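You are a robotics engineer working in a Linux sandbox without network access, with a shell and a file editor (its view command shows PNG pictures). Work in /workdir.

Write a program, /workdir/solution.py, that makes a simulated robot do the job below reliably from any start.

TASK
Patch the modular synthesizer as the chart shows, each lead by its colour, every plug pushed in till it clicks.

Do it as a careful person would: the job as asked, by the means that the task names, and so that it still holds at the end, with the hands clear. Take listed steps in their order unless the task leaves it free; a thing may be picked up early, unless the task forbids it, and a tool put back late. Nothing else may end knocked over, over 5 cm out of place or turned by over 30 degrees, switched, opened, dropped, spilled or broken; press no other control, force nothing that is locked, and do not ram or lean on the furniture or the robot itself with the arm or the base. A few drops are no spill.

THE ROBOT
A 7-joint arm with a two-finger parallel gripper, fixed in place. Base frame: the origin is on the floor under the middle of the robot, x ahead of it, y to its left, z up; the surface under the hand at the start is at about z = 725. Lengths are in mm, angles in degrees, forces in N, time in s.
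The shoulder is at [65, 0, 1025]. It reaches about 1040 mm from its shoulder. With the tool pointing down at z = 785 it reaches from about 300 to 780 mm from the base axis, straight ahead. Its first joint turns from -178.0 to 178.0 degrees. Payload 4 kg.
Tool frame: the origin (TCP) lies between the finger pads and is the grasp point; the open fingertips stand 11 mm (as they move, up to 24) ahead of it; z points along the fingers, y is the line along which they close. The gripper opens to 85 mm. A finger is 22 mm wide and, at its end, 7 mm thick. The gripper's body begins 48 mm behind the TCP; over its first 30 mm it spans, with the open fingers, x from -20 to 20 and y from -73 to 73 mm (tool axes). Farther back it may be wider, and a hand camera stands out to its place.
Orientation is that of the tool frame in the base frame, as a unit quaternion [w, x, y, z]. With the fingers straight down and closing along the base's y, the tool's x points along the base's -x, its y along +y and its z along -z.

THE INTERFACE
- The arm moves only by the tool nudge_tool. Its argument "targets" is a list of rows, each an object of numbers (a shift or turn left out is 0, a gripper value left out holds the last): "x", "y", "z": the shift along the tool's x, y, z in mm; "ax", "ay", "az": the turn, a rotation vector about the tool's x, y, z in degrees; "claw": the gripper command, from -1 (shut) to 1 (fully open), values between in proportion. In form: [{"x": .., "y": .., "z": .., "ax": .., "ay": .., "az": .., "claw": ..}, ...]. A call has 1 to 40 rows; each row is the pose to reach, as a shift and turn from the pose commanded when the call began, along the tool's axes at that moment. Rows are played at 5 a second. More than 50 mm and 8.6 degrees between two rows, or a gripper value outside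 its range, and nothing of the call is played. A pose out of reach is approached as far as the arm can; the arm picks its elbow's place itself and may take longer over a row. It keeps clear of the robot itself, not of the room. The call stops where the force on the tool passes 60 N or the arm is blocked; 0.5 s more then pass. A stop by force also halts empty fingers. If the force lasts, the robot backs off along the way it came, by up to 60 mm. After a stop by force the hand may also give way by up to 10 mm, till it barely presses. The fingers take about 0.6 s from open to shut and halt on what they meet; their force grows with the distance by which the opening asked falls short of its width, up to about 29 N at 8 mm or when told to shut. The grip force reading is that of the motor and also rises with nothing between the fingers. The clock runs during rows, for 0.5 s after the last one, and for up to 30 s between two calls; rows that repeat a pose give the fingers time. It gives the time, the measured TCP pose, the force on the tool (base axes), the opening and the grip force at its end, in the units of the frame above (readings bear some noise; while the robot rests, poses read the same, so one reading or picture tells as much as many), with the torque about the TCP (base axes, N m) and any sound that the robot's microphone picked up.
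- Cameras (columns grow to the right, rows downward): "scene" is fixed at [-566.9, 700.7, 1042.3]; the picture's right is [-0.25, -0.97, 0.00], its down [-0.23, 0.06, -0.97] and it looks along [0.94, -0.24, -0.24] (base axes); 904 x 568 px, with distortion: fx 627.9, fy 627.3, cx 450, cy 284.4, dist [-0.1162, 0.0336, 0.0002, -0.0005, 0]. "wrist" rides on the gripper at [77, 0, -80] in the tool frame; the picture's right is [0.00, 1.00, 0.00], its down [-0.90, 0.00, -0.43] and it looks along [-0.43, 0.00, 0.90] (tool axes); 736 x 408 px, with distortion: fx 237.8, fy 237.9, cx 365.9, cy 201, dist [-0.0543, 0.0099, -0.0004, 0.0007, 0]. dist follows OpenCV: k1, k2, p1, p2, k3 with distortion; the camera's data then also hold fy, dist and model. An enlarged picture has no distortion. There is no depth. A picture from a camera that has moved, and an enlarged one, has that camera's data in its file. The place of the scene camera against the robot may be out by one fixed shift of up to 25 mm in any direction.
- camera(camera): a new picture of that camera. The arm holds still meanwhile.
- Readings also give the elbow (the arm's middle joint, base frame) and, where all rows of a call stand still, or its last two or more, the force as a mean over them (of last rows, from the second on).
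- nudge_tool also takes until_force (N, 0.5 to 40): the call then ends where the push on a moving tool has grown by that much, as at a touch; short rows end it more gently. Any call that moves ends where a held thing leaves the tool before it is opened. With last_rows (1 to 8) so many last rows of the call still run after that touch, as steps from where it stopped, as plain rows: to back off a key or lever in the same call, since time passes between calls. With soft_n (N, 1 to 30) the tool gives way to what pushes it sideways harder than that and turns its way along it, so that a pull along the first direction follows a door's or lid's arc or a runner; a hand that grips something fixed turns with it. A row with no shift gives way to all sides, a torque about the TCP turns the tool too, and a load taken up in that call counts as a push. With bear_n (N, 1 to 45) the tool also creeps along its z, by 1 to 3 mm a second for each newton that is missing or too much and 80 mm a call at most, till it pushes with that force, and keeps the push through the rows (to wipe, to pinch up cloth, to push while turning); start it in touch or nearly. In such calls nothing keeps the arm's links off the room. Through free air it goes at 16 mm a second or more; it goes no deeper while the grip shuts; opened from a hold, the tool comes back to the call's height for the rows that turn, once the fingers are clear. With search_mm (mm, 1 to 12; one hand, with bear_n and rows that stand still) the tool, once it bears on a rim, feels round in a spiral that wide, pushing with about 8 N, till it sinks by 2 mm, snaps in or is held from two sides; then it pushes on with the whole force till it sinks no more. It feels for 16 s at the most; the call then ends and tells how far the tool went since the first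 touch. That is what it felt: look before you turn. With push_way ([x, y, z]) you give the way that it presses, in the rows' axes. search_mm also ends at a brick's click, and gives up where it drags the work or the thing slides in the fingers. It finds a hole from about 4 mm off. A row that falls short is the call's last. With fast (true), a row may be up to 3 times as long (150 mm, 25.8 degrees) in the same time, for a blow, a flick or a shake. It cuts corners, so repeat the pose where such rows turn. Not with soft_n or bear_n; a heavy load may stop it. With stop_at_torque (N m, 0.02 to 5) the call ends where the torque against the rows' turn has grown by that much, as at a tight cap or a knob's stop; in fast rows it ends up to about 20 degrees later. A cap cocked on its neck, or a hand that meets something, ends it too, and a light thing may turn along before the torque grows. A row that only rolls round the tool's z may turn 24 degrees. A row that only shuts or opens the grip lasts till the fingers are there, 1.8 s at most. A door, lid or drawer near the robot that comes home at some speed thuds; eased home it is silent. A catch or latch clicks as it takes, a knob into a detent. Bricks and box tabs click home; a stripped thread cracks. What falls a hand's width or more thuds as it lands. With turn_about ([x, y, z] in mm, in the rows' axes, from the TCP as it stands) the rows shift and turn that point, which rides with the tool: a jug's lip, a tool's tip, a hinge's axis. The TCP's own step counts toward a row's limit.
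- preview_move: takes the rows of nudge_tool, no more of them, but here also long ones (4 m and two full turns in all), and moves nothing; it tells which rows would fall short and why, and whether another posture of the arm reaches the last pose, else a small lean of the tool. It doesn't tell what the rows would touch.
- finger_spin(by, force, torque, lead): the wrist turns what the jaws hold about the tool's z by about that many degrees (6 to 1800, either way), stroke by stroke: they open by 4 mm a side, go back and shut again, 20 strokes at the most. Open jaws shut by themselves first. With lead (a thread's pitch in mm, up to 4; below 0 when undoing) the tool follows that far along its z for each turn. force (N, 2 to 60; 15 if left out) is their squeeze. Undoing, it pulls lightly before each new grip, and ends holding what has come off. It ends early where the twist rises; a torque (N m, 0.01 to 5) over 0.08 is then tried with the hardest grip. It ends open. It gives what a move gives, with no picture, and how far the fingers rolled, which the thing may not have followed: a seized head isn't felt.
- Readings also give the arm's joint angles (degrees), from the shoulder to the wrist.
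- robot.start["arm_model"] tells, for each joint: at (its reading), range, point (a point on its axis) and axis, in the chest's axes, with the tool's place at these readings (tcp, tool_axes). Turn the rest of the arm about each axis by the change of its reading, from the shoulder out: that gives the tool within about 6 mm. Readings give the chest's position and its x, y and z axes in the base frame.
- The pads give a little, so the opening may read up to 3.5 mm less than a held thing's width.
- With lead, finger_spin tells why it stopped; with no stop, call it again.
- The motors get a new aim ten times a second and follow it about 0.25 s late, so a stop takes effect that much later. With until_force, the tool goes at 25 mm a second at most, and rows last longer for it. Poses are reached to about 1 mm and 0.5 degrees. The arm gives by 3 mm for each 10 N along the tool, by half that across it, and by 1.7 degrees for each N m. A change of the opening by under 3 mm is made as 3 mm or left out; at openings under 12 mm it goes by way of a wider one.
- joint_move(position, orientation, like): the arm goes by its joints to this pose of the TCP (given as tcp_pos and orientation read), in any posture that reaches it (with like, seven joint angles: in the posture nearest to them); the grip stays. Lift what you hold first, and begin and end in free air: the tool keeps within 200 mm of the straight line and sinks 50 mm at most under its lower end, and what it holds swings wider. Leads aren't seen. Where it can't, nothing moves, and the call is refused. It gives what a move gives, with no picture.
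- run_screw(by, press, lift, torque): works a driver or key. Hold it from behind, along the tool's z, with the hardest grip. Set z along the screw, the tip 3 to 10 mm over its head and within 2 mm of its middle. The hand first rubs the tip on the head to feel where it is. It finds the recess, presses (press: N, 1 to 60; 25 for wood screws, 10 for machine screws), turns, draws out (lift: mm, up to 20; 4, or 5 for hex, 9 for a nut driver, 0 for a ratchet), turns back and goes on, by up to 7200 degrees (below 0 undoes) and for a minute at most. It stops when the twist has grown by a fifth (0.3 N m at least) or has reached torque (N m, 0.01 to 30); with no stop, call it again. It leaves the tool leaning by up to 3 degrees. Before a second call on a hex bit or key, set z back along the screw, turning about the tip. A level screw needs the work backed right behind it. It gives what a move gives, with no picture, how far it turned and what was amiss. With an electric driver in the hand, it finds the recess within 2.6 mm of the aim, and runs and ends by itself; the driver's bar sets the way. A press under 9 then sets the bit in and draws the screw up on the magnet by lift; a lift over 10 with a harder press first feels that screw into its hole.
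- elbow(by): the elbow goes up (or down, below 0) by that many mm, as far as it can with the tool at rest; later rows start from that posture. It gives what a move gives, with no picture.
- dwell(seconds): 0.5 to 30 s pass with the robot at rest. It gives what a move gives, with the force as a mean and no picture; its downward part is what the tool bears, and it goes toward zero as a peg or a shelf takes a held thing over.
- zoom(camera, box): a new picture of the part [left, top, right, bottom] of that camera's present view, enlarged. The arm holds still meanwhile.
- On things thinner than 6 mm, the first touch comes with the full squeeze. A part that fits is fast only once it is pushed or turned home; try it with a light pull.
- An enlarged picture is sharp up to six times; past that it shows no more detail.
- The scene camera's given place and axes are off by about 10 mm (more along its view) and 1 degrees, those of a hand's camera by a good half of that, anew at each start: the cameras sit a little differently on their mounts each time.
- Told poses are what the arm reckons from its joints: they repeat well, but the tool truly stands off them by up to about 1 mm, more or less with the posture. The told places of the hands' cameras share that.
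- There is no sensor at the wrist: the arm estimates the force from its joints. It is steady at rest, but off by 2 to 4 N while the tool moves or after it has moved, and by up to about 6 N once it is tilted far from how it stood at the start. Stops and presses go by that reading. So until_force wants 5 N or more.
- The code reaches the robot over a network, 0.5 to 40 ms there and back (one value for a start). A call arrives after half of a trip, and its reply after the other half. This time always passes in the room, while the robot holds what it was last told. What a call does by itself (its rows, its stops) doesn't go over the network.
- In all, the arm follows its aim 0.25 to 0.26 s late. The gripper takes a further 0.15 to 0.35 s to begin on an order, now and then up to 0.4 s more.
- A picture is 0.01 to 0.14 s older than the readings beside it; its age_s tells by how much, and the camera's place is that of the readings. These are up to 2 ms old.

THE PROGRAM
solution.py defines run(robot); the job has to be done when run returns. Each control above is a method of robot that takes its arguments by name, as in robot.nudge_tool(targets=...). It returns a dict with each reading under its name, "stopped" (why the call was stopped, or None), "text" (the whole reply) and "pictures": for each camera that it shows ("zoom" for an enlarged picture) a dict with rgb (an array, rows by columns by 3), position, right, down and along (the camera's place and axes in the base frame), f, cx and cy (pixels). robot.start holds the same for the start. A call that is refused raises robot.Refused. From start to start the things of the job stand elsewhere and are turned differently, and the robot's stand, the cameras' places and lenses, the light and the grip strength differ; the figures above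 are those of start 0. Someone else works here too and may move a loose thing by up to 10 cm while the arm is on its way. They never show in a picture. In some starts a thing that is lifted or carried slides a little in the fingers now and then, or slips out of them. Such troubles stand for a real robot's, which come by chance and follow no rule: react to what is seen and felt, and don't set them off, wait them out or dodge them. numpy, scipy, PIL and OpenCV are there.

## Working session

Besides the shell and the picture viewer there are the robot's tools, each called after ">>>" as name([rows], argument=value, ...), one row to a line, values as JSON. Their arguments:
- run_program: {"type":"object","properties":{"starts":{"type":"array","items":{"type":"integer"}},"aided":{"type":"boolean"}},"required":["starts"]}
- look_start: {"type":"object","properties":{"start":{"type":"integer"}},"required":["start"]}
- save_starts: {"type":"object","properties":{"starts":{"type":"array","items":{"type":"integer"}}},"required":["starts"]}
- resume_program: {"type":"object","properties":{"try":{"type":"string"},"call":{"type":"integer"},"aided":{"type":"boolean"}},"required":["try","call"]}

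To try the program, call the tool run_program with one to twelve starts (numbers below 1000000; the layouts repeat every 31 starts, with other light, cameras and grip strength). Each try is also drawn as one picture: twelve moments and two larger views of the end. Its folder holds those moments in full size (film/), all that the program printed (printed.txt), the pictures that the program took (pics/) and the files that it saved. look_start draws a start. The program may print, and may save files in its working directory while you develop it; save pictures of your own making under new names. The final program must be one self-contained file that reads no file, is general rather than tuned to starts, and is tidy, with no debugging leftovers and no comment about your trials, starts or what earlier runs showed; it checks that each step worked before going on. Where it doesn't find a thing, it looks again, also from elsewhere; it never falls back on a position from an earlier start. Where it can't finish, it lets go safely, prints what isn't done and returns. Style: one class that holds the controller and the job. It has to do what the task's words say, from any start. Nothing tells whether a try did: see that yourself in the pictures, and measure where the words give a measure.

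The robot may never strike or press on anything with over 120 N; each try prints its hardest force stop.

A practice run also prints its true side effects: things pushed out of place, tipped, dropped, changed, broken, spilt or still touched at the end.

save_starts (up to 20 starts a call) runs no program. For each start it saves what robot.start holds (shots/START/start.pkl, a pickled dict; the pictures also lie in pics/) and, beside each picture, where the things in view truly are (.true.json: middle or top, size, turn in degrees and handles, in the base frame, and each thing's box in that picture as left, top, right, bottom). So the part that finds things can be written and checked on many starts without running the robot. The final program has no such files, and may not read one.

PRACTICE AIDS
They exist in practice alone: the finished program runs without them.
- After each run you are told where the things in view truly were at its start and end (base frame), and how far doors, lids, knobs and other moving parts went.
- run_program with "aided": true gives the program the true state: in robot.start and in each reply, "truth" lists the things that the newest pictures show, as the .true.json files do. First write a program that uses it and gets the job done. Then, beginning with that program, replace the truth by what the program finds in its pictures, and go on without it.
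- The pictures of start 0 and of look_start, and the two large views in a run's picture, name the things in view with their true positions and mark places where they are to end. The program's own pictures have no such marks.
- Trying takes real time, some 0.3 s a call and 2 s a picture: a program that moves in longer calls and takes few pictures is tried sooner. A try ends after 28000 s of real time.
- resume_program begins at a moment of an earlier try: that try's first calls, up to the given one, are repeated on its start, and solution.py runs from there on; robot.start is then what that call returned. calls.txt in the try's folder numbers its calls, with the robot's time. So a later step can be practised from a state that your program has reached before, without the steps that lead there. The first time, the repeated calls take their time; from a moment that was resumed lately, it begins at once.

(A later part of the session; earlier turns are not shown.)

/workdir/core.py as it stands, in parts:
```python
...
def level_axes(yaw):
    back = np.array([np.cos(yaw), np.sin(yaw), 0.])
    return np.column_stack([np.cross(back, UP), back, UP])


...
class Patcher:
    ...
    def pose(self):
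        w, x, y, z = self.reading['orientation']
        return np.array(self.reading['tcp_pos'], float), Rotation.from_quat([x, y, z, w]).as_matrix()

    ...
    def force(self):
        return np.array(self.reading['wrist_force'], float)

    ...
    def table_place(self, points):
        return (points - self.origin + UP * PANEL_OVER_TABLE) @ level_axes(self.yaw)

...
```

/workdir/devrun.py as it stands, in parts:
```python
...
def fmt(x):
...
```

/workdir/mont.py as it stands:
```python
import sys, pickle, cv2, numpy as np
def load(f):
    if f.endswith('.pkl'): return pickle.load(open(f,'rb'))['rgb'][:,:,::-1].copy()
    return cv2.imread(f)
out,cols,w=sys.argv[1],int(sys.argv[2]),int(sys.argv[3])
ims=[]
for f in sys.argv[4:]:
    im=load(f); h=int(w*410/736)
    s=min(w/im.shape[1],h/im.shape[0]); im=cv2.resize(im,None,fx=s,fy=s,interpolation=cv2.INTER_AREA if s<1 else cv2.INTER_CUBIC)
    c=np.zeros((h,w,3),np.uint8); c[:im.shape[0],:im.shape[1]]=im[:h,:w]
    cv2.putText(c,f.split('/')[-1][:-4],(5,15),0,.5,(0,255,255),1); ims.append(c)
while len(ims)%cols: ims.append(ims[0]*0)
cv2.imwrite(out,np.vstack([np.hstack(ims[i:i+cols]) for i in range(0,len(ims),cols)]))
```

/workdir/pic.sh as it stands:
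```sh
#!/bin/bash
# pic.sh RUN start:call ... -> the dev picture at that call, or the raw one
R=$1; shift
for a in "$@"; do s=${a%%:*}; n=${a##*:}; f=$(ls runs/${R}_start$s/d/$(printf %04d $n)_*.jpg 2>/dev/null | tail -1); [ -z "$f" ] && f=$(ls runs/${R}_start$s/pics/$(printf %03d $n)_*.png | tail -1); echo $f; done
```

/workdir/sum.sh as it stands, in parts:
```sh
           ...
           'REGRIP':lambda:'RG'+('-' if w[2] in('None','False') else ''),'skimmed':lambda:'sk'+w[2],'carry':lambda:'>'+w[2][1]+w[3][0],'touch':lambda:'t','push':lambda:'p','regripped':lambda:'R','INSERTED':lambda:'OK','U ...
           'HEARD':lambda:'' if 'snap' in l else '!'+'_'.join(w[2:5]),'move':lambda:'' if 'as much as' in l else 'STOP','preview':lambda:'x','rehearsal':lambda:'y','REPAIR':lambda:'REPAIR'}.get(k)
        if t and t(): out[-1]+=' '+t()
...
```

>>> run_program(starts=[1,2,3,4,5,6,8,10,11,14,15,21])

```text
start 1: the program ran to its end; ended at 1524 s after 1260 calls; force stops 0; side effects: none; picture: runs/016_start1/film.png
truly, at the start (base frame, mm): patch lead middle [543.0, 415.0, 729.0]; patch plug middle [472.0, 321.0, 731.0], turned 149.0 degrees; patch plug middle [507.0, 315.0, 731.0], turned 145.0 degrees; patch lead middle [638.0, 436.0, 728.0]; patch plug middle [660.0, 325.0, 731.0], turned 43.0 degrees; patch plug middle [695.0, 339.0, 731.0], turned 83.0 degrees; patch lead middle [533.0, -215.0, 728.0]; patch plug middle [518.0, -103.0, 731.0], turned 146.0 degrees; patch plug middle [556.0, -104.0, 731.0], turned 154.0 degrees; patch lead middle [401.0, 299.0, 728.0]; patch plug middle [429.0, 190.0, 731.0], turned 179.0 degrees; patch plug middle [464.0, 205.0, 731.0], turned -170.0 degrees; patch lead middle [596.0, -228.0, 728.0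]; patch plug middle [619.0, -117.0, 731.0], turned 11.0 degrees; patch plug middle [654.0, -131.0, 731.0], turned 3.0 degrees; patch lead middle [562.0, 449.0, 729.0]
truly, at the end (base frame, mm): patch lead middle [548.0, 221.0, 792.0]; patch plug middle [608.0, 232.0, 806.0], turned -12.0 degrees; patch plug middle [608.0, 181.0, 804.0], turned 12.0 degrees; patch lead middle [512.0, 115.0, 848.0]; patch plug middle [533.0, 183.0, 777.0], turned 97.0 degrees; patch plug middle [607.0, 131.0, 804.0], turned 60.0 degrees; patch lead middle [636.0, 150.0, 844.0]; patch plug middle [606.0, 82.0, 804.0], turned 80.0 degrees; patch plug middle [571.0, 182.0, 791.0], turned -62.0 degrees; patch lead middle [457.0, 123.0, 745.0]; patch plug middle [434.0, 80.0, 731.0], turned -158.0 degrees; patch plug middle [352.0, 82.0, 733.0], turned 169.0 degrees; patch lead middle [479.0, 30.0, 823.0]; patch plug middle [568.0, 32.0, 791.0], turned 166.0 degrees; patch plug middle [531.0, 83.0, 778.0], turned -108.0 degrees; patch lead middle [491.0, 34.0, 826.0]
Not done: the red lead is not in the jack at column 3, row 2; the red lead is not in the jack at column 5, row 1; the orange lead is not in the jack at column 6, row 1; the plug at column 2, row 2 has not clicked.
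t 1524 real 2696 cpu 153 calls 1260

start 2: the program ran to its end; ended at 1546 s after 1448 calls; force stops 15, the hardest at 81 N; side effects: synth was pushed out of place; picture: runs/016_start2/film.png
truly, at the start (base frame, mm): patch lead middle [370.0, 327.0, 728.0]; patch plug middle [341.0, 218.0, 731.0], turned 90.0 degrees; patch plug middle [379.0, 214.0, 731.0], turned 159.0 degrees; patch lead middle [602.0, 381.0, 728.0]; patch plug middle [553.0, 279.0, 731.0], turned 2.0 degrees; patch plug middle [590.0, 269.0, 731.0], turned 36.0 degrees; patch lead middle [423.0, -327.0, 728.0]; patch plug middle [410.0, -215.0, 731.0], turned 147.0 degrees; patch plug middle [448.0, -217.0, 731.0], turned 153.0 degrees; patch lead middle [306.0, 245.0, 728.0]; patch plug middle [264.0, 140.0, 731.0], turned 143.0 degrees; patch plug middle [301.0, 132.0, 731.0], turned 154.0 degrees; patch lead middle [511.0, -323.0, 728.0]; patch plug middle [499.0, -210.0, 731.0], turned 29.0 degrees; patch plug middle [537.0, -212.0, 731.0], turned 20.0 degrees; patch lead middle [447.0, 338.0, 728.0]
truly, at the end (base frame, mm): patch plug middle [383.0, 256.0, 733.0], turned 142.0 degrees; patch plug middle [673.0, 399.0, 731.0], turned -84.0 degrees; patch lead middle [701.0, 413.0, 728.0]; patch plug middle [664.0, 308.0, 731.0], turned -22.0 degrees; patch lead middle [277.0, 365.0, 745.0]; patch plug middle [266.0, 243.0, 731.0], turned -2.0 degrees; patch plug middle [345.0, 343.0, 810.0], turned 99.0 degrees; patch lead middle [465.0, 318.0, 818.0]; patch plug middle [399.0, 347.0, 806.0], turned -42.0 degrees; patch plug middle [504.0, 367.0, 793.0], turned -147.0 degrees; patch lead middle [358.0, 195.0, 734.0]; patch plug middle [361.0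, 222.0, 731.0], turned -122.0 degrees; patch plug middle [291.0, 284.0, 732.0], turned 23.0 degrees; patch lead middle [556.0, 438.0, 728.0]; patch plug middle [671.0, 423.0, 731.0], turned 94.0 degrees; patch plug middle [661.0, 438.0, 731.0], turned 82.0 degrees
Not done: the white lead is not in the jack at column 1, row 1; the white lead is not in the jack at column 2, row 1; the green lead is not in the jack at column 2, row 2; the green lead is not in the jack at column 4, row 1; the yellow lead is not in the jack at column 2, row 3; the yellow lead is not in the jack at column 3, row 1; the blue lead is not in the jack at column 4, row 2; the blue lead is not in the jack at column 6, row 2; the purple lead is not in the jack at column 4, row 3; the purple lead is not in the jack at column 5, row 2.
t 1546 real 2790 cpu 239 calls 1448

start 3: the program ran to its end; ended at 1525 s after 1256 calls; force stops 0; side effects: none; picture: runs/016_start3/film.png
truly, at the start (base frame, mm): patch lead middle [54.0, 652.0, 728.0]; patch plug middle [123.0, 562.0, 731.0], turned 101.0 degrees; patch plug middle [149.0, 589.0, 731.0], turned -149.0 degrees; patch lead middle [166.0, 743.0, 729.0]; patch plug middle [252.0, 674.0, 731.0], turned -99.0 degrees; patch plug middle [272.0, 699.0, 731.0], turned 63.0 degrees; patch lead middle [448.0, 220.0, 728.0]; patch plug middle [336.0, 242.0, 731.0], turned -134.0 degrees; patch plug middle [352.0, 277.0, 731.0], turned -132.0 degrees; patch lead middle [98.0, 521.0, 728.0]; patch plug middle [115.0, 412.0, 731.0], turned 175.0 degrees; patch plug middle [152.0, 420.0, 731.0], turned -177.0 degrees; patch lead middle [644.0, 249.0, 728.0]; patch plug middle [558.0, 322.0, 731.0], turned 72.0 degrees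; patch lead middle [144.0, 688.0, 729.0]; patch plug middle [200.0, 586.0, 731.0], turned 38.0 degrees
truly, at the end (base frame, mm): patch lead middle [251.0, 498.0, 840.0]; patch plug middle [299.0, 558.0, 804.0], turned 49.0 degrees; patch plug middle [336.0, 524.0, 804.0], turned -12.0 degrees; patch lead middle [318.0, 417.0, 809.0]; patch plug middle [373.0, 491.0, 805.0], turned 145.0 degrees; patch plug middle [272.0, 451.0, 732.0], turned 7.0 degrees; patch lead middle [376.0, 416.0, 808.0]; patch plug middle [311.0, 497.0, 790.0], turned -7.0 degrees; patch plug middle [409.0, 457.0, 804.0], turned -48.0 degrees; patch lead middle [368.0, 381.0, 819.0]; patch plug middle [446.0, 423.0, 804.0], turned -69.0 degrees; patch plug middle [347.0, 463.0, 790.0], turned -149.0 degrees; patch lead middle [418.0, 325.0, 784.0]; patch plug middle [358.0, 401.0, 777.0], turned -14.0 degrees; patch plug middle [461.0, 227.0, 731.0], turned 41.0 degrees; patch lead middle [444.0, 425.0, 870.0]
Not done: the yellow lead is not in the jack at column 2, row 3; the purple lead is not in the jack at column 5, row 2.
t 1525 real 3152 cpu 179 calls 1256

start 4: the program ran to its end; ended at 1233 s after 1010 calls; force stops 0; side effects: none; picture: runs/016_start4/film.png
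truly, at the start (base frame, mm): patch lead middle [52.0, 494.0, 728.0]; patch plug middle [71.0, 383.0, 731.0], turned 124.0 degrees; patch plug middle [107.0, 395.0, 731.0], turned -170.0 degrees; patch lead middle [166.0, 709.0, 728.0]; patch plug middle [230.0, 616.0, 731.0], turned 61.0 degrees; patch plug middle [257.0, 642.0, 731.0], turned 122.0 degrees; patch lead middle [548.0, 57.0, 728.0]; patch plug middle [492.0, 155.0, 731.0], turned 170.0 degrees; patch plug middle [527.0, 168.0, 731.0], turned 176.0 degrees; patch lead middle [69.0, 402.0, 730.0]; patch plug middle [159.0, 333.0, 731.0], turned -142.0 degrees; patch plug middle [172.0, 369.0, 731.0], turned 159.0 degrees; patch lead middle [662.0, 194.0, 728.0]; patch plug middle [562.0, 248.0, 731.0], turned 85.0 degrees; patch plug middle [585.0, 278.0, 731.0], turned 76.0 degrees; patch lead middle [126.0, 644.0, 728.0]
truly, at the end (base frame, mm): patch lead middle [269.0, 503.0, 818.0]; patch plug middle [294.0, 484.0, 804.0], turned 28.0 degrees; patch plug middle [328.0, 447.0, 804.0], turned 63.0 degrees; patch lead middle [320.0, 340.0, 814.0]; patch plug middle [273.0, 396.0, 777.0], turned 162.0 degrees; patch plug middle [362.0, 411.0, 804.0], turned 63.0 degrees; patch lead middle [308.0, 361.0, 791.0]; patch plug middle [396.0, 374.0, 805.0], turned -143.0 degrees; patch plug middle [300.0, 422.0, 790.0], turned 139.0 degrees; patch lead middle [345.0, 300.0, 812.0]; patch plug middle [430.0, 338.0, 804.0], turned 37.0 degrees; patch plug middle [335.0, 385.0, 790.0], turned -119.0 degrees; patch lead middle [330.0, 262.0, 803.0]; patch plug middle [341.0, 323.0, 777.0], turned -42.0 degrees; patch plug middle [402.0, 312.0, 791.0], turned -156.0 degrees; patch lead middle [344.0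, 272.0, 807.0]
All 14 plugs are in.
t 1233 real 2451 cpu 124 calls 1010

start 5: the program ran to its end; ended at 833 s after 696 calls; force stops 0; side effects: none; picture: runs/016_start5/film.png
truly, at the start (base frame, mm): patch lead middle [507.0, 365.0, 728.0]; patch plug middle [532.0, 255.0, 731.0], turned 131.0 degrees; patch plug middle [567.0, 270.0, 731.0], turned -172.0 degrees; patch lead middle [724.0, 339.0, 728.0]; patch plug middle [698.0, 229.0, 731.0], turned 14.0 degrees; patch plug middle [736.0, 226.0, 731.0], turned 48.0 degrees; patch lead middle [621.0, -341.0, 730.0]; patch plug middle [546.0, -251.0, 731.0], turned -148.0 degrees; patch plug middle [579.0, -240.0, 731.0], turned -150.0 degrees; patch lead middle [415.0, 336.0, 728.0]; patch plug middle [433.0, 224.0, 731.0], turned 175.0 degrees; patch plug middle [469.0, 236.0, 731.0], turned -175.0 degrees; patch lead middle [687.0, -351.0, 729.0]; patch plug middle [657.0, -245.0, 731.0], turned -148.0 degrees; patch plug middle [693.0, -235.0, 731.0], turned 148.0 degrees; patch lead middle [609.0, 351.0, 728.0]
truly, at the end (base frame, mm): patch lead middle [560.0, 116.0, 813.0]; patch plug middle [636.0, 134.0, 804.0], turned -16.0 degrees; patch plug middle [632.0, 84.0, 804.0], turned 32.0 degrees; patch lead middle [533.0, 40.0, 869.0]; patch plug middle [557.0, 90.0, 777.0], turned -71.0 degrees; patch plug middle [629.0, 34.0, 804.0], turned -4.0 degrees; patch lead middle [558.0, 4.0, 808.0]; patch plug middle [595.0, 87.0, 790.0], turned 56.0 degrees; patch plug middle [625.0, -16.0, 804.0], turned -161.0 degrees; patch lead middle [564.0, -50.0, 804.0]; patch plug middle [621.0, -65.0, 804.0], turned 28.0 degrees; patch plug middle [591.0, 37.0, 790.0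], turned -53.0 degrees; patch lead middle [544.0, -28.0, 820.0]; patch plug middle [584.0, -62.0, 791.0], turned 51.0 degrees; patch plug middle [550.0, -10.0, 777.0], turned 40.0 degrees; patch lead middle [519.0, -62.0, 789.0]
All 14 plugs are in.
t 833 real 1635 cpu 75 calls 696

start 6: the program ran to its end; ended at 1546 s after 1366 calls; force stops 2, the hardest at 74 N; side effects: none; picture: runs/016_start6/film.png
truly, at the start (base frame, mm): patch lead middle [197.0, 607.0, 730.0]; patch plug middle [234.0, 499.0, 731.0], turned 26.0 degrees; patch plug middle [265.0, 518.0, 731.0], turned 31.0 degrees; patch lead middle [244.0, 698.0, 728.0]; patch plug middle [341.0, 640.0, 731.0], turned 91.0 degrees; patch plug middle [355.0, 675.0, 731.0], turned 133.0 degrees; patch lead middle [619.0, 93.0, 729.0]; patch plug middle [583.0, 201.0, 731.0], turned -172.0 degrees; patch plug middle [621.0, 206.0, 731.0], turned -172.0 degrees; patch lead middle [135.0, 524.0, 728.0]; patch plug middle [189.0, 425.0, 731.0], turned -167.0 degrees; patch plug middle [219.0, 448.0, 731.0], turned -156.0 degrees; patch lead middle [720.0, 175.0, 728.0]; patch plug middle [646.0, 261.0, 731.0], turned 63.0 degrees; patch plug middle [678.0, 280.0, 731.0], turned 55.0 degrees; patch lead middle [196.0, 637.0, 730.0]
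truly, at the end (base frame, mm): patch lead middle [252.0, 517.0, 775.0]; patch plug middle [211.0, 487.0, 731.0], turned 90.0 degrees; patch plug middle [300.0, 480.0, 805.0], turned -42.0 degrees; patch lead middle [244.0, 698.0, 728.0]; patch plug middle [341.0, 640.0, 731.0], turned 91.0 degrees; patch plug middle [355.0, 675.0, 731.0], turned 133.0 degrees; patch lead middle [536.0, 162.0, 736.0]; patch plug middle [693.0, 182.0, 736.0], turned -8.0 degrees; patch plug middle [396.0, 245.0, 732.0], turned -74.0 degrees; patch lead middle [418.0, 422.0, 836.0]; patch plug middle [461.0, 362.0, 804.0], turned 119.0 degrees; patch plug middle [358.0, 391.0, 790.0], turned -31.0 degrees; patch lead middle [722.0, 175.0, 728.0]; patch plug middle [656.0, 264.0, 731.0], turned -169.0 degrees; patch plug middle [678.0, 280.0, 731.0], turned 88.0 degrees; patch lead middle [252.0, 523.0, 728.0]
Not done: the white lead is not in the jack at column 2, row 1; the green lead is not in the jack at column 2, row 2; the green lead is not in the jack at column 4, row 1; the yellow lead is not in the jack at column 2, row 3; the yellow lead is not in the jack at column 3, row 1; the blue lead is not in the jack at column 4, row 2; the blue lead is not in the jack at column 6, row 2; the purple lead is not in the jack at column 4, row 3; the purple lead is not in the jack at column 5, row 2.
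t 1546 real 2936 cpu 182 calls 1366

start 8: the program ran to its end; ended at 1583 s after 1511 calls; force stops 0; side effects: patch orange a on the floor; picture: runs/016_start8/film.png
truly, at the start (base frame, mm): patch lead middle [-1.0, 501.0, 730.0]; patch plug middle [48.0, 400.0, 731.0], turned -167.0 degrees; patch plug middle [79.0, 422.0, 731.0], turned 113.0 degrees; patch lead middle [87.0, 763.0, 728.0]; patch plug middle [147.0, 667.0, 731.0], turned 60.0 degrees; patch plug middle [175.0, 692.0, 731.0], turned 94.0 degrees; patch lead middle [522.0, 170.0, 728.0]; patch plug middle [423.0, 226.0, 731.0], turned -159.0 degrees; patch plug middle [447.0, 255.0, 731.0], turned -153.0 degrees; patch lead middle [-90.0, 564.0, 728.0]; patch plug middle [-10.0, 485.0, 731.0], turned -147.0 degrees; patch plug middle [12.0, 516.0, 731.0], turned -137.0 degrees; patch lead middle [619.0, 264.0, 728.0]; patch plug middle [507.0, 284.0, 731.0], turned 102.0 degrees; patch plug middle [520.0, 320.0, 731.0], turned 94.0 degrees; patch lead middle [11.0, 681.0, 728.0]
truly, at the end (base frame, mm): patch lead middle [167.0, 542.0, 822.0]; patch plug middle [234.0, 489.0, 805.0], turned 168.0 degrees; patch plug middle [202.0, 528.0, 804.0], turned -44.0 degrees; patch lead middle [215.0, 374.0, 814.0]; patch plug middle [267.0, 452.0, 804.0], turned 40.0 degrees; patch plug middle [177.0, 441.0, 777.0], turned 177.0 degrees; patch lead middle [280.0, 482.0, 847.0]; patch plug middle [299.0, 414.0, 804.0], turned 11.0 degrees; patch plug middle [206.0, 465.0, 790.0], turned -21.0 degrees; patch lead middle [249.0, 348.0, 801.0]; patch plug middle [238.0, 427.0, 790.0], turned -6.0 degrees; patch plug middle [331.0, 376.0, 804.0], turned 113.0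 degrees; patch lead middle [205.0, 323.0, 807.0]; patch plug middle [242.0, 365.0, 777.0], turned 135.0 degrees; patch plug middle [303.0, 351.0, 790.0], turned 96.0 degrees; patch lead middle [261.0, 377.0, 820.0]
Not done: the orange lead is not in the jack at column 5, row 3; the orange lead is not in the jack at column 6, row 1.
t 1583 real 3910 cpu 367 calls 1511

start 10: the program ran to its end; ended at 1663 s after 1261 calls; force stops 0; side effects: synth was pushed out of place; picture: runs/016_start10/film.png
truly, at the start (base frame, mm): patch lead middle [91.0, 672.0, 728.0]; patch plug middle [167.0, 589.0, 731.0], turned -103.0 degrees; patch plug middle [191.0, 619.0, 731.0], turned -143.0 degrees; patch lead middle [200.0, 795.0, 728.0]; patch plug middle [280.0, 715.0, 731.0], turned 73.0 degrees; patch plug middle [302.0, 746.0, 731.0], turned 107.0 degrees; patch lead middle [642.0, 204.0, 729.0]; patch plug middle [538.0, 249.0, 731.0], turned 58.0 degrees; patch plug middle [558.0, 280.0, 731.0], turned 56.0 degrees; patch lead middle [129.0, 580.0, 728.0]; patch plug middle [147.0, 469.0, 731.0], turned 19.0 degrees; patch plug middle [183.0, 480.0, 731.0], turned 19.0 degrees; patch lead middle [672.0, 255.0, 729.0]; patch plug middle [621.0, 357.0, 731.0], turned -160.0 degrees; patch plug middle [645.0, 363.0, 731.0], turned -156.0 degrees; patch lead middle [153.0, 740.0, 728.0]
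truly, at the end (base frame, mm): patch lead middle [380.0, 192.0, 803.0]; patch plug middle [380.0, 260.0, 804.0], turned 44.0 degrees; patch plug middle [336.0, 236.0, 804.0], turned 38.0 degrees; patch lead middle [249.0, 669.0, 742.0]; patch plug middle [161.0, 709.0, 731.0], turned 178.0 degrees; patch plug middle [227.0, 561.0, 731.0], turned -64.0 degrees; patch lead middle [497.0, 233.0, 805.0]; patch plug middle [399.0, 226.0, 794.0], turned 19.0 degrees; patch plug middle [469.0, 307.0, 804.0], turned -51.0 degrees; patch lead middle [513.0, 251.0, 789.0]; patch plug middle [442.0, 250.0, 791.0], turned 136.0 degrees; patch plug middle [513.0, 330.0, 804.0], turned 173.0 degrees; patch lead middle [682.0, 298.0, 728.0]; patch plug middle [654.0, 404.0, 731.0], turned 19.0 degrees; patch plug middle [674.0, 412.0, 731.0], turned 78.0 degrees; patch lead middle [535.0, 244.0, 782.0]
Not done: the yellow lead is not in the jack at column 2, row 3; the yellow lead is not in the jack at column 3, row 1; the blue lead is not in the jack at column 4, row 2; the purple lead is not in the jack at column 4, row 3; the purple lead is not in the jack at column 5, row 2.
t 1663 real 3130 cpu 151 calls 1261

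start 11: the program ran to its end; ended at 1593 s after 1349 calls; force stops 0; side effects: none; picture: runs/016_start11/film.png
truly, at the start (base frame, mm): patch lead middle [576.0, 398.0, 728.0]; patch plug middle [548.0, 288.0, 731.0], turned 104.0 degrees; patch plug middle [586.0, 285.0, 731.0], turned 161.0 degrees; patch lead middle [771.0, 407.0, 728.0]; patch plug middle [753.0, 295.0, 731.0], turned 19.0 degrees; patch plug middle [791.0, 296.0, 731.0], turned 52.0 degrees; patch lead middle [630.0, -271.0, 728.0]; patch plug middle [597.0, -162.0, 731.0], turned 157.0 degrees; patch plug middle [635.0, -158.0, 731.0], turned 163.0 degrees; patch lead middle [484.0, 289.0, 728.0]; patch plug middle [478.0, 176.0, 731.0], turned 162.0 degrees; patch plug middle [516.0, 180.0, 731.0], turned 173.0 degrees; patch lead middle [740.0, -294.0, 728.0]; patch lead middle [673.0, 434.0, 728.0]; patch plug middle [648.0, 323.0, 731.0], turned 18.0 degrees; patch plug middle [686.0, 321.0, 731.0], turned 14.0 degrees
truly, at the end (base frame, mm): patch lead middle [602.0, 112.0, 852.0]; patch plug middle [669.0, 166.0, 804.0], turned 24.0 degrees; patch plug middle [687.0, 120.0, 805.0], turned 42.0 degrees; patch lead middle [650.0, 108.0, 810.0]; patch plug middle [706.0, 74.0, 804.0], turned 153.0 degrees; patch plug middle [618.0, 91.0, 777.0], turned -8.0 degrees; patch lead middle [721.0, 106.0, 829.0]; patch plug middle [725.0, 27.0, 804.0], turned 120.0 degrees; patch plug middle [652.0, 105.0, 791.0], turned -83.0 degrees; patch lead middle [632.0, 30.0, 800.0]; patch plug middle [744.0, -19.0, 804.0], turned -70.0 degrees; patch plug middle [588.0, 6.0, 731.0], turned -24.0 degrees; patch lead middle [618.0, -22.0, 790.0]; patch plug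 middle [709.0, -33.0, 790.0], turned 121.0 degrees; patch plug middle [656.0, -1.0, 777.0], turned -167.0 degrees; patch lead middle [712.0, -52.0, 896.0]
Not done: the red lead is not in the jack at column 3, row 2; the orange lead is not in the jack at column 6, row 1.
t 1594 real 2925 cpu 213 calls 1349

start 14: the program ran to its end; ended at 1150 s after 937 calls; force stops 0; side effects: none; picture: runs/016_start14/film.png
truly, at the start (base frame, mm): patch lead middle [41.0, 576.0, 728.0]; patch plug middle [109.0, 485.0, 731.0], turned 155.0 degrees; patch plug middle [135.0, 512.0, 731.0], turned -148.0 degrees; patch lead middle [205.0, 714.0, 728.0]; patch plug middle [228.0, 603.0, 731.0], turned 40.0 degrees; patch plug middle [263.0, 617.0, 731.0], turned 73.0 degrees; patch lead middle [423.0, 152.0, 728.0]; patch plug middle [310.0, 157.0, 731.0], turned -134.0 degrees; patch plug middle [318.0, 194.0, 731.0], turned -126.0 degrees; patch lead middle [-36.0, 419.0, 723.0]; patch plug middle [72.0, 385.0, 731.0], turned -97.0 degrees; patch plug middle [77.0, 423.0, 731.0], turned -97.0 degrees; patch lead middle [662.0, 166.0, 728.0]; patch plug middle [574.0, 238.0, 731.0], turned 73.0 degrees; patch plug middle [603.0, 263.0, 731.0], turned 65.0 degrees; patch lead middle [135.0, 646.0, 728.0]
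truly, at the end (base frame, mm): patch lead middle [234.0, 451.0, 831.0]; patch plug middle [326.0, 439.0, 804.0], turned -57.0 degrees; patch plug middle [295.0, 478.0, 804.0], turned 15.0 degrees; patch lead middle [278.0, 343.0, 858.0]; patch plug middle [268.0, 392.0, 777.0], turned 9.0 degrees; patch plug middle [357.0, 400.0, 804.0], turned 28.0 degrees; patch lead middle [324.0, 331.0, 794.0]; patch plug middle [297.0, 416.0, 790.0], turned 39.0 degrees; patch plug middle [389.0, 361.0, 804.0], turned -61.0 degrees; patch lead middle [352.0, 359.0, 896.0]; patch plug middle [328.0, 376.0, 792.0], turned -75.0 degrees; patch plug middle [419.0, 322.0, 805.0], turned 29.0 degrees; patch lead middle [322.0, 237.0, 821.0]; patch plug middle [390.0, 298.0, 790.0], turned -138.0 degrees; patch plug middle [330.0, 314.0, 777.0], turned -112.0 degrees; patch lead middle [342.0, 278.0, 791.0]
All 14 plugs are in.
t 1150 real 2170 cpu 122 calls 937

start 15: the program ran to its end; ended at 1262 s after 1033 calls; force stops 0; side effects: none; picture: runs/016_start15/film.png
truly, at the start (base frame, mm): patch lead middle [72.0, 486.0, 728.0]; patch plug middle [160.0, 415.0, 731.0], turned 70.0 degrees; patch plug middle [179.0, 448.0, 731.0], turned -135.0 degrees; patch lead middle [307.0, 696.0, 728.0]; patch plug middle [348.0, 591.0, 731.0], turned 49.0 degrees; patch plug middle [381.0, 611.0, 731.0], turned 83.0 degrees; patch lead middle [512.0, 57.0, 728.0]; patch plug middle [421.0, 125.0, 731.0], turned 175.0 degrees; patch plug middle [449.0, 151.0, 731.0], turned -159.0 degrees; patch lead middle [144.0, 408.0, 728.0]; patch plug middle [200.0, 349.0, 731.0], turned 142.0 degrees; patch plug middle [238.0, 355.0, 731.0], turned 180.0 degrees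; patch lead middle [632.0, 101.0, 728.0]; patch plug middle [550.0, 180.0, 731.0], turned 69.0 degrees; patch plug middle [580.0, 202.0, 731.0], turned 61.0 degrees; patch lead middle [122.0, 571.0, 728.0]
truly, at the end (base frame, mm): patch lead middle [349.0, 371.0, 815.0]; patch plug middle [343.0, 458.0, 804.0], turned 55.0 degrees; patch plug middle [380.0, 425.0, 805.0], turned -169.0 degrees; patch lead middle [356.0, 313.0, 867.0]; patch plug middle [418.0, 392.0, 804.0], turned 50.0 degrees; patch plug middle [330.0, 369.0, 777.0], turned 117.0 degrees; patch lead middle [428.0, 419.0, 832.0]; patch plug middle [455.0, 358.0, 805.0], turned 114.0 degrees; patch plug middle [355.0, 397.0, 790.0], turned -52.0 degrees; patch lead middle [405.0, 314.0, 806.0]; patch plug middle [393.0, 364.0, 790.0], turned -60.0 degrees; patch plug middle [492.0, 325.0, 804.0], turned -143.0 degrees; patch lead middle [388.0, 252.0, 800.0]; patch plug middle [468.0, 297.0, 790.0], turned -85.0 degrees; patch plug middle [405.0, 302.0, 778.0], turned -32.0 degrees; patch lead middle [494.0, 338.0, 837.0]
All 14 plugs are in.
t 1262 real 2490 cpu 132 calls 1033

start 21: the program ran to its end; ended at 1120 s after 881 calls; force stops 0; side effects: none; picture: runs/016_start21/film.png
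truly, at the start (base frame, mm): patch lead middle [83.0, 531.0, 728.0]; patch plug middle [131.0, 428.0, 731.0], turned 143.0 degrees; patch plug middle [162.0, 450.0, 731.0], turned -160.0 degrees; patch lead middle [202.0, 666.0, 728.0]; patch plug middle [263.0, 570.0, 731.0], turned 63.0 degrees; patch plug middle [291.0, 596.0, 731.0], turned 109.0 degrees; patch lead middle [598.0, 133.0, 728.0]; patch plug middle [490.0, 166.0, 731.0], turned -147.0 degrees; patch plug middle [507.0, 200.0, 731.0], turned -141.0 degrees; patch lead middle [5.0, 397.0, 726.0]; patch plug middle [103.0, 340.0, 731.0], turned -111.0 degrees; patch plug middle [116.0, 376.0, 731.0], turned -111.0 degrees; patch lead middle [689.0, 197.0, 728.0]; patch plug middle [578.0, 220.0, 731.0], turned 101.0 degrees; patch plug middle [592.0, 255.0, 731.0], turned 93.0 degrees; patch lead middle [135.0, 656.0, 728.0]
truly, at the end (base frame, mm): patch lead middle [255.0, 454.0, 839.0]; patch plug middle [342.0, 454.0, 804.0], turned 133.0 degrees; patch plug middle [306.0, 488.0, 804.0], turned -35.0 degrees; patch lead middle [320.0, 333.0, 847.0]; patch plug middle [379.0, 420.0, 804.0], turned 69.0 degrees; patch plug middle [291.0, 398.0, 778.0], turned 103.0 degrees; patch lead middle [347.0, 330.0, 834.0]; patch plug middle [317.0, 426.0, 790.0], turned -21.0 degrees; patch plug middle [416.0, 386.0, 804.0], turned -56.0 degrees; patch lead middle [421.0, 415.0, 827.0]; patch plug middle [354.0, 392.0, 790.0], turned 1.0 degrees; patch plug middle [453.0, 352.0, 804.0], turned -93.0 degrees; patch lead middle [353.0, 260.0, 812.0]; patch plug middle [427.0, 324.0, 791.0], turned -139.0 degrees; patch plug middle [365.0, 331.0, 777.0], turned -91.0 degrees; patch lead middle [378.0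, 268.0, 813.0]
All 14 plugs are in.
t 1120 real 2154 cpu 109 calls 881
```

```bash
cd /workdir; sed -i "s/'REPAIR':lambda:'REPAIR'/'REPAIR':lambda:'REPAIR','laid':lambda:'' if w[2]=='True' else 'laid-'/" sum.sh; ./sum.sh 016_start10 016_start2 | cut -c1-150
```

```text
## 016_start10
33 ora1 t39: s2 y*2 UNW CAB P115 pin RG sk35
69 ora1 t96: s2 P90 sh12 RG sk35
93 ora1 t121: s2 P30 sh12 >42 t p*3 OK
125 ora2 t158: s1 c x*3 P-60 sh12 RG sk-60 sh12 RG sk-60 sh12 RG sk-60 sh12
187 ora2 t237: s1 c P30 sh12 >50 t p*5 OK y*2
228 red1 t292: s2 P105 sh12 RG sk30 sh3 !thud RG sk30 sh12 >21 t p*2 OK
286 red2 t372: s1 c P75 sh12 RG sk30 sh12 >40 t p*3 OK
333 whi1 t436: s2 P35 sh12 >00 t p*5 OK
365 whi2 t475: s1 c P75 sh12 RG sk35 sh12 RG sk30 sk35 sh12 >10 t p*3 OK y*2
428 gre1 t555: s2 P75 sh12 RG sk30
452 gre1 t585: s2 c P45 sh12 >11 t p*2 OK
485 gre2 t623: s1 c P30 sh12 >30 t p*4 OK
519 blu1 t664: s2 P90 sh12 RG sk30
547 blu1 t697: s1 P30 sk30 !thud sh4 RG sk30 sh3 RG sk35*2 sh12 >51 t p*2 OK
608 blu2 t760: s1 c P35 sk45
628 blu2 t784: s0 s1 P90 sh12 RG sk30 sh12 >31 t*5 NOENT >31 t*2 NOENT laid-
716 blu2 t888: s1 c P75 sh2 laid-
740 blu2 t914: s1 c P30 !pop sh11 STOP !pop laid-
766 blu2 t944: s1 c P30 sh12 STOP*3 >31 NOENT
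797 yel1 t977: s2 P105 sk105 sh12 RG sk30*2 sh12 >12 t p*3 NOENT >12 t p*3 NOENT
873 yel1 t1079: s2 P30 sh12 >20 t p*3 NOENT >12 t p*3 NOENT RG sk30 sh12 >12 t p*3 NOENT >12 t p*3 NOENT
975 yel1 t1223: s2 y*5 P75 sh12 RG sk30 sh12 RG sk30 sh12 >20 t p*3 NOENT >12 t p*3 NOENT y laid-
1076 yel1 t1397: s2 c P75 sh12 RG sk35*2 sh12 >12 t p*3 NOENT >12 t p*3 NOENT
1148 yel1 t1500: s2 P30 sh12 >12 t p*3 NOENT >12 t p*3 NOENT RG sk30 sh12 >12 t p*3 NOENT >12 t p*3 NOENT
## 016_start2
36 red1 t43: s2 P30 sh12 >21 t p*2 OK
68 red2 t80: s1 c P35 sh12 x*2 >40 t p*3 OK
106 ora1 t126: s2 P90 sh12 RG sk30 sh12 >50 t p*3 OK
150 ora2 t185: s1 P120 sh12 RG sk40 sh0
178 ora2 t221: s1 P45 sh12 >42 t p*4 OK
214 whi1 t268: s1 STOP*13 CAB
261 whi1 t327: s0*9 s1 c
346 whi1 t376: s0*7 s1 c
415 whi1 t421: s1 x CAB P65 nopin
443 whi1 t452: s1 c x y CAB P115 nopin
472 whi1 t475: s1 x y CAB P65 nopin
497 whi1 t496: s1 c x CAB P90 nopin
530 gre1 t529: s2 P45 sk45 sh12 >11 t p*3 NOENT >11 t p*3 NOENT STOP laid-
590 gre1 t606: s2 c P35 sk35
613 gre1 t629: s2 c P35 sk35
637 gre1 t656: y*10 UNW s2 c P35 sh0
660 gre1 t692: s2 c P35
686 gre1 t718: s2 c P45
712 gre1 t744: s1 P75 sh12 RG sk30
740 blu1 t776: s0*8
765 blu1 t800: s0*8
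790 blu1 t824: s0*8
815 blu1 t848: s0*8
840 blu1 t872: s0*8
865 blu1 t896: s0*8
890 blu1 t920: s0*8
915 pur1 t944: s2 P45 sh11 >41 t p*3 NOENT >32 t p*3 NOENT !thud STOP laid-
968 pur1 t1017: s2 P45 sh12 RG sk75 sh12 RG sk75 sh12 RG sk75 sh12
1024 pur1 t1083: s2 c P35 sh12 >32 t p*3 NOENT >32 t p*3 NOENT STOP laid-
1088 pur1 t1177: s1 c s2 c*2 P75 sh12 laid-
1125 pur1 t1218: s2 STOP*2 P35 STOP*3 y*2
1151 pur1 t1245: s2 P90 sh12 !thud laid-
1174 pur1 t1271: s2 P90
1193 yel1 t1289: s0*6 s1 c P105
1236 yel1 t1330: s0 s1 c s0*7
1270 yel1 t1361: s0*6 s1 c s1 c
1303 yel1 t1394: s0*6 s1 c s1 c
1336 yel1 t1427: s0*6 s1 c s1 c
1369 yel1 t1460: s0*6 s1 c s0
1399 yel1 t1488: s0*6 s1 c s1 c
```

View /workdir/runs/016_start10/film.png

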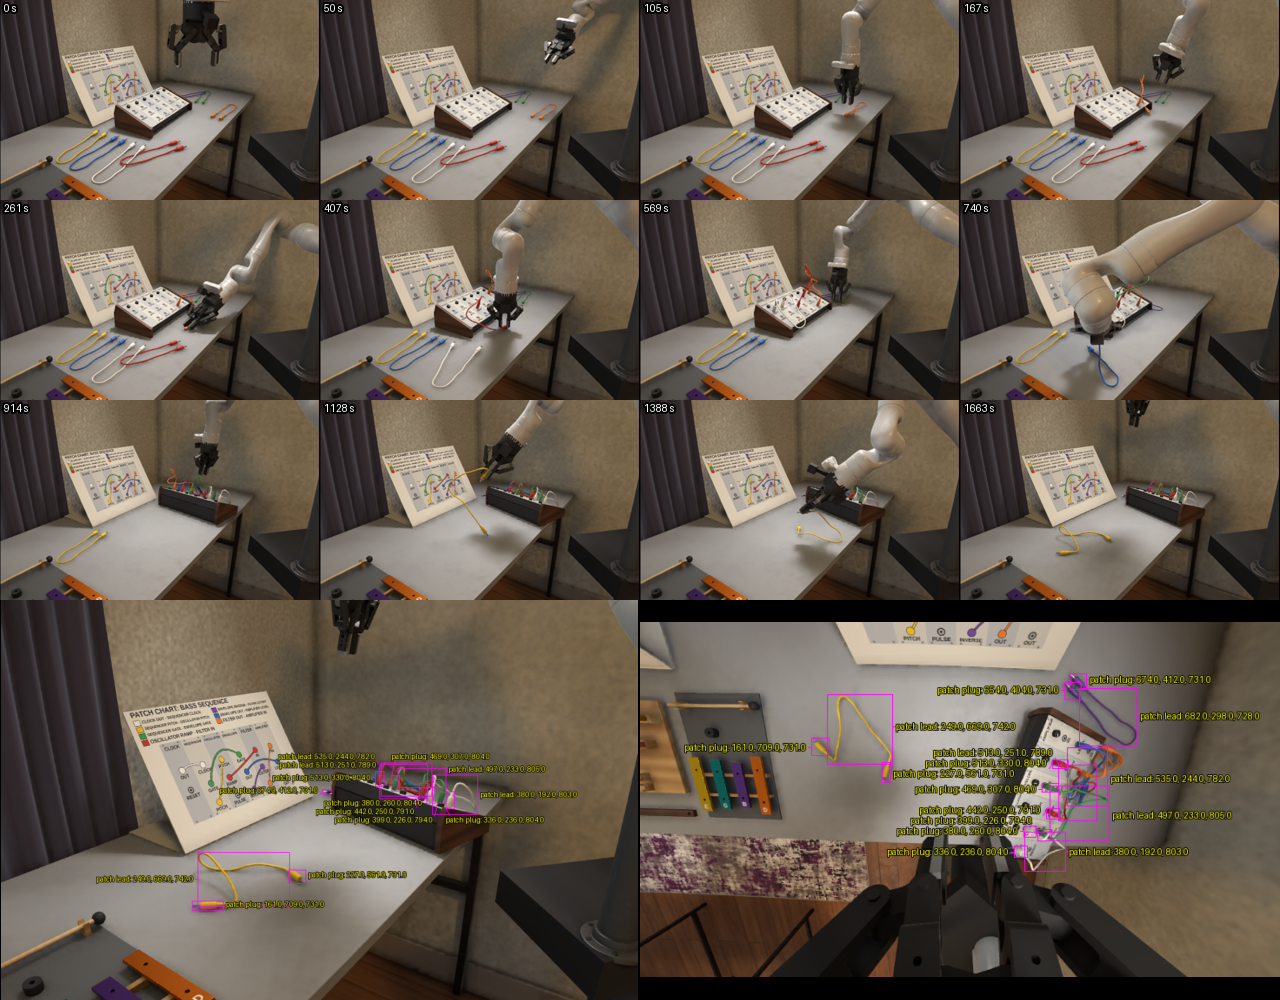

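```bash
cd /workdir; awk '$1>=660 && $1<=722' runs/016_start10/log.txt | grep -v "as much as" | cut -c1-150 | tail -32; cat > tf.py <<'P'
import pickle,glob,re,sys
from devrun import *
run,a,b=sys.argv[1],int(sys.argv[2]),int(sys.argv[3])
st=sorted(glob.glob(f'runs/{run}/d/state*.pkl'))[0]
c=Patcher(type('F',(),dict(start=pickle.load(open(f'runs/{run}/start.pkl','rb')))))
for k,v in pickle.load(open(st,'rb')).items(): setattr(c,k,v)
f=open(f'runs/{run}/trace.pkl','rb')
while 1:
    try: n,k,kw,o=pickle.load(f)
    except EOFError: break
    if 'joint angles' not in o or not a<=n<=b: continue
    c.reading=o; p,r=c.pose(); L=level_axes(c.yaw)
    print(n,k[:5],len(kw.get('targets',[])),kw.get('until_force',''),'t%.0f'%o['t'],fmt(np.round(c.table_place(p))),'z',fmt(r[:,2]@L),'x',fmt(r[:,0]@L),'F',fmt(np.round(c.force()@L)),'o%.0f'%o['opening'],o.get('heard') or '',str(o['stopped'] or '')[8:50])
P
python tf.py 016_start10 696 716
```

```text
675 touch [0.2 3.0 16.5] [0.0 3.2 1.3] None
676 held 0.66 tip [12.4 0.1 47.9] angle 42.27 -0.86 was [10.2 0.2 49.7] 36.45
678 held 0.69 tip [12.1 -0.3 47.9] angle 42.17 -0.87 was [12.4 0.1 47.9] 42.27
679 above [-1.4 2.9 16.4] False [-0.26 1.47 0.02] [-0.6 2.0 18.9]
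680 touch [0.6 3.2 16.3] [1.4 3.9 1.9] None
681 held 0.65 tip [14.0 -0.9 45.7] angle 47.35 -2.00 was [12.1 -0.3 47.9] 42.17
683 held 0.64 tip [13.8 -1.0 45.6] angle 47.26 -2.15 was [14.0 -0.9 45.7] 47.35
684 above [-3.2 1.5 16.8] False [0.25 -1.49 -0.03] [1.6 6.3 22.0]
685 touch [-3.5 1.9 16.9] [1.2 5.6 1.0] None
686 held 0.61 tip [13.7 -1.0 45.5] angle 47.36 -1.71 was [13.8 -1.0 45.6] 47.26
687 NOT ENTERED 12.00
689 held 0.65 tip [13.7 -0.4 45.3] angle 47.49 -1.96 was [13.7 -1.0 45.5] 47.36
691 carry (3 1) 240.00 50.66 45.36 [94 45 17 131 123 52 -15]
695 held 0.70 tip [14.1 -0.8 45.6] angle 47.55 -1.75 was [13.7 -0.4 45.3] 47.49
696 above [-3.6 0.9 16.5] False [0.00 0.00 0.00] [-5.2 2.9 18.7]
697 touch [-4.2 1.9 17.1] [-1.0 3.4 1.2] None
698 held 0.26 tip [13.9 -0.6 45.5] angle 47.57 -1.42 was [14.1 -0.8 45.6] 47.55
700 held 0.28 tip [13.9 -0.3 45.5] angle 47.58 -1.09 was [13.9 -0.6 45.5] 47.57
701 above [-3.9 2.0 16.7] False [-0.74 -1.30 -0.00] [-5.4 3.1 19.7]
702 touch [-4.7 3.1 17.2] [-1.0 3.5 1.4] None
703 held 0.22 tip [14.0 0.2 45.5] angle 47.60 -0.33 was [13.9 -0.3 45.5] 47.58
705 held 0.29 tip [14.1 0.1 45.6] angle 47.61 -0.55 was [14.0 0.2 45.5] 47.60
705 NOT ENTERED 11.60
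707 held 0.61 tip [15.7 -0.0 43.6] angle 52.73 -0.67 was [14.1 0.1 45.6] 47.61
707    to table 72.50 [255.2 -62.8 32.2] [0.03 1.00 -0.00]
711 elbow [-13 53 -48 124 -38 -26 74] [6 43 -19 125 12 -20 16] 2.90 3.68
712 laid False [258.9 -66.1 39.5] [1.2 2.1 0.9]
716 ===== blue ((3 1)) 888.00
718 went [32 20 -0 95 4 53 -17] [22 21 -14 95 10 54 -23] 890.10
720 in sight blue (0.57 0.50) ((0.71 False [287.7 -69.2 30.3] [0.22 0.95 0.23]))
720 costs (210.34) (1)
722 went [47 28 0 108 42 43 6] [37 29 -14 108 50 47 -1] 893.80
696 nudge 6  t862 [10.0 -39.0 103.0] z [0.34 0.85 -0.40] x [-0.36 -0.28 -0.89] F [-5.0 -4.0 19.0] o12  
697 nudge 8 8 t863 [9.0 -39.0 103.0] z [0.35 0.85 -0.39] x [-0.35 -0.27 -0.90] F [-1.0 3.0 2.0] o12  in row 4: the force on the tool changed by
699 nudge 3  t865 [10.0 -42.0 111.0] z [0.35 0.85 -0.39] x [-0.35 -0.27 -0.90] F [-1.0 5.0 -1.0] o12  
701 nudge 6  t867 [10.0 -38.0 103.0] z [0.35 0.85 -0.40] x [-0.35 -0.27 -0.90] F [-5.0 -4.0 20.0] o12  
702 nudge 8 8 t868 [9.0 -38.0 103.0] z [0.35 0.85 -0.39] x [-0.35 -0.27 -0.90] F [-1.0 3.0 2.0] o12  in row 3: the force on the tool changed by
704 nudge 3  t870 [10.0 -41.0 112.0] z [0.35 0.85 -0.39] x [-0.35 -0.27 -0.90] F [2.0 5.0 -1.0] o12  
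706 nudge 5  t872 [10.0 -65.0 177.0] z [0.35 0.85 -0.39] x [-0.35 -0.27 -0.90] F [2.0 5.0 -2.0] o12  
709 nudge 21  t877 [192.0 -86.0 219.0] z [-0.00 0.25 -0.97] x [-0.54 0.81 0.21] F [-7.0 -6.0 -13.0] o12  
710 nudge 14  t881 [256.0 -88.0 70.0] z [0.03 0.60 -0.80] x [0.05 0.80 0.60] F [-0.0 3.0 8.0] o12  
711 elbow 0  t884 [256.0 -88.0 69.0] z [0.02 0.60 -0.80] x [0.04 0.80 0.60] F [3.0 3.0 4.0] o12  
712 nudge 11 11 t885 [258.0 -79.0 65.0] z [0.03 0.61 -0.79] x [0.05 0.79 0.61] F [-1.0 2.0 1.0] o12  in row 4: the force on the tool changed by
713 nudge 1  t886 [260.0 -79.0 66.0] z [0.03 0.61 -0.79] x [0.05 0.79 0.61] F [0.0 3.0 2.0] o22  
715 nudge 7  t888 [256.0 -120.0 166.0] z [0.03 0.61 -0.79] x [0.05 0.79 0.61] F [-1.0 3.0 -2.0] o22  
```

```bash
cd /workdir; python tf.py 016_start2 205 240 | cut -c1-170; awk '$1>=214 && $1<=232' runs/016_start2/log.txt | cut -c1-200 | head -12; python mont.py m.jpg 3 560 $(./pic.sh 016 10:660 10:695 10:707 10:716 2:214 2:219)
```

```text
205 nudge 8 8 t258 [94.0 -50.0 76.0] z [-0.66 0.27 -0.70] x [0.75 0.23 -0.61] F [-1.00 -0.00 -1.00] o12  in row 8: the force on the tool changed by
206 nudge 6  t260 [94.0 -50.0 74.0] z [-0.66 0.27 -0.70] x [0.75 0.24 -0.61] F [2.0 -4.0 7.0] o12  
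207 nudge 6  t261 [94.0 -49.0 73.0] z [-0.66 0.27 -0.70] x [0.75 0.24 -0.62] F [1.0 -5.0 10.0] o12  
208 nudge 5  t263 [93.0 -48.0 72.0] z [-0.67 0.27 -0.70] x [0.75 0.24 -0.62] F [2.0 -9.0 14.0] o12  
209 nudge 5  t264 [93.0 -47.0 68.0] z [-0.66 0.27 -0.70] x [0.75 0.24 -0.61] F [5.0 -6.0 10.0] o12 snap 
210 nudge 2  t265 [93.0 -47.0 68.0] z [-0.66 0.27 -0.70] x [0.75 0.24 -0.61] F [1.0 -3.0 -1.0] o12  
211 nudge 1  t266 [93.0 -47.0 69.0] z [-0.66 0.27 -0.70] x [0.75 0.24 -0.61] F [0.0 -3.0 1.0] o22  
213 nudge 7  t268 [133.0 -65.0 163.0] z [-0.66 0.25 -0.71] x [0.75 0.23 -0.62] F [-8.0 2.0 -14.0] o21  
216 nudge 17  t272 [3.0 -34.0 232.0] z [0.01 0.19 -0.98] x [0.00 0.98 0.19] F [5.0 -5.0 -15.0] o21  
225 nudge 21  t281 [-260.0 -88.0 232.0] z [0.82 0.01 -0.57] x [0.56 0.04 0.82] F [0.0 -6.0 -15.0] o21  
226 nudge 6  t284 [-254.0 -89.0 108.0] z [0.85 0.02 -0.52] x [0.52 -0.02 0.85] F [-0.0 -6.0 50.0] o26  
228 nudge 3  t285 [-256.0 -87.0 109.0] z [0.90 -0.00 -0.45] x [0.45 0.03 0.89] F [0.0 -2.0 3.0] o22  in row 3: the force on the tool passed its
230 nudge 3  t287 [-255.0 -82.0 106.0] z [0.85 -0.03 -0.52] x [0.52 0.06 0.85] F [-2.0 1.0 55.0] o26  
232 nudge 3  t288 [-257.0 -85.0 108.0] z [0.86 -0.03 -0.51] x [0.51 0.04 0.86] F [3.0 -3.0 4.0] o22  in row 3: the force on the tool passed its
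234 nudge 3  t290 [-256.0 -86.0 106.0] z [0.85 0.01 -0.52] x [0.52 0.01 0.85] F [-4.0 -1.0 54.0] o24  
236 nudge 3  t291 [-256.0 -85.0 107.0] z [0.85 -0.01 -0.52] x [0.52 0.03 0.85] F [1.0 -2.0 5.0] o22  in row 3: the force on the tool passed its
238 nudge 10  t294 [-234.0 -78.0 114.0] z [0.15 -0.07 -0.99] x [0.99 0.07 0.14] F [1.0 -1.0 4.0] o21  in row 9: the force on the tool passed its
240 nudge 13  t298 [-204.0 -80.0 124.0] z [-0.27 0.00 -0.96] x [0.96 0.03 -0.27] F [1.0 -3.0 6.0] o20  in row 13: the force on the tool passed it
214 ===== white ((0 0) (1 0)) 268.30
216 went [2 1 0 124 1 44 -5] [-37 3 -40 123 5 44 -9] 272.40
223 in sight white (0.54 0.45 0.38 0.37 0.37 0.36) ((0.69 True [-216.3 -83.2 6.0] [1.00 0.03 0.00]))
223 costs (94.95) (0.00)
226    move ended None 46.55 [-5.5 0.6 50.4] [64 63 6 72 20 98 -159]
228    move ended stopped in row 3: the force on the tool passed its limit at 64 N (the readings are from af 49.91 [-2.4 -0.4 3.2] [64 67 4 67 22 105 -156]
230    move ended None 42.61 [1.0 2.2 55.4] [63 64 7 69 19 100 -153]
232    move ended stopped in row 3: the force on the tool passed its limit at 70 N (the readings are from af 49.29 [-3.4 -2.6 4.0] [64 64 7 69 18 101 -154]ls: cannot access 'runs/016_start10/pics/660_*.png': No such file or directory
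```

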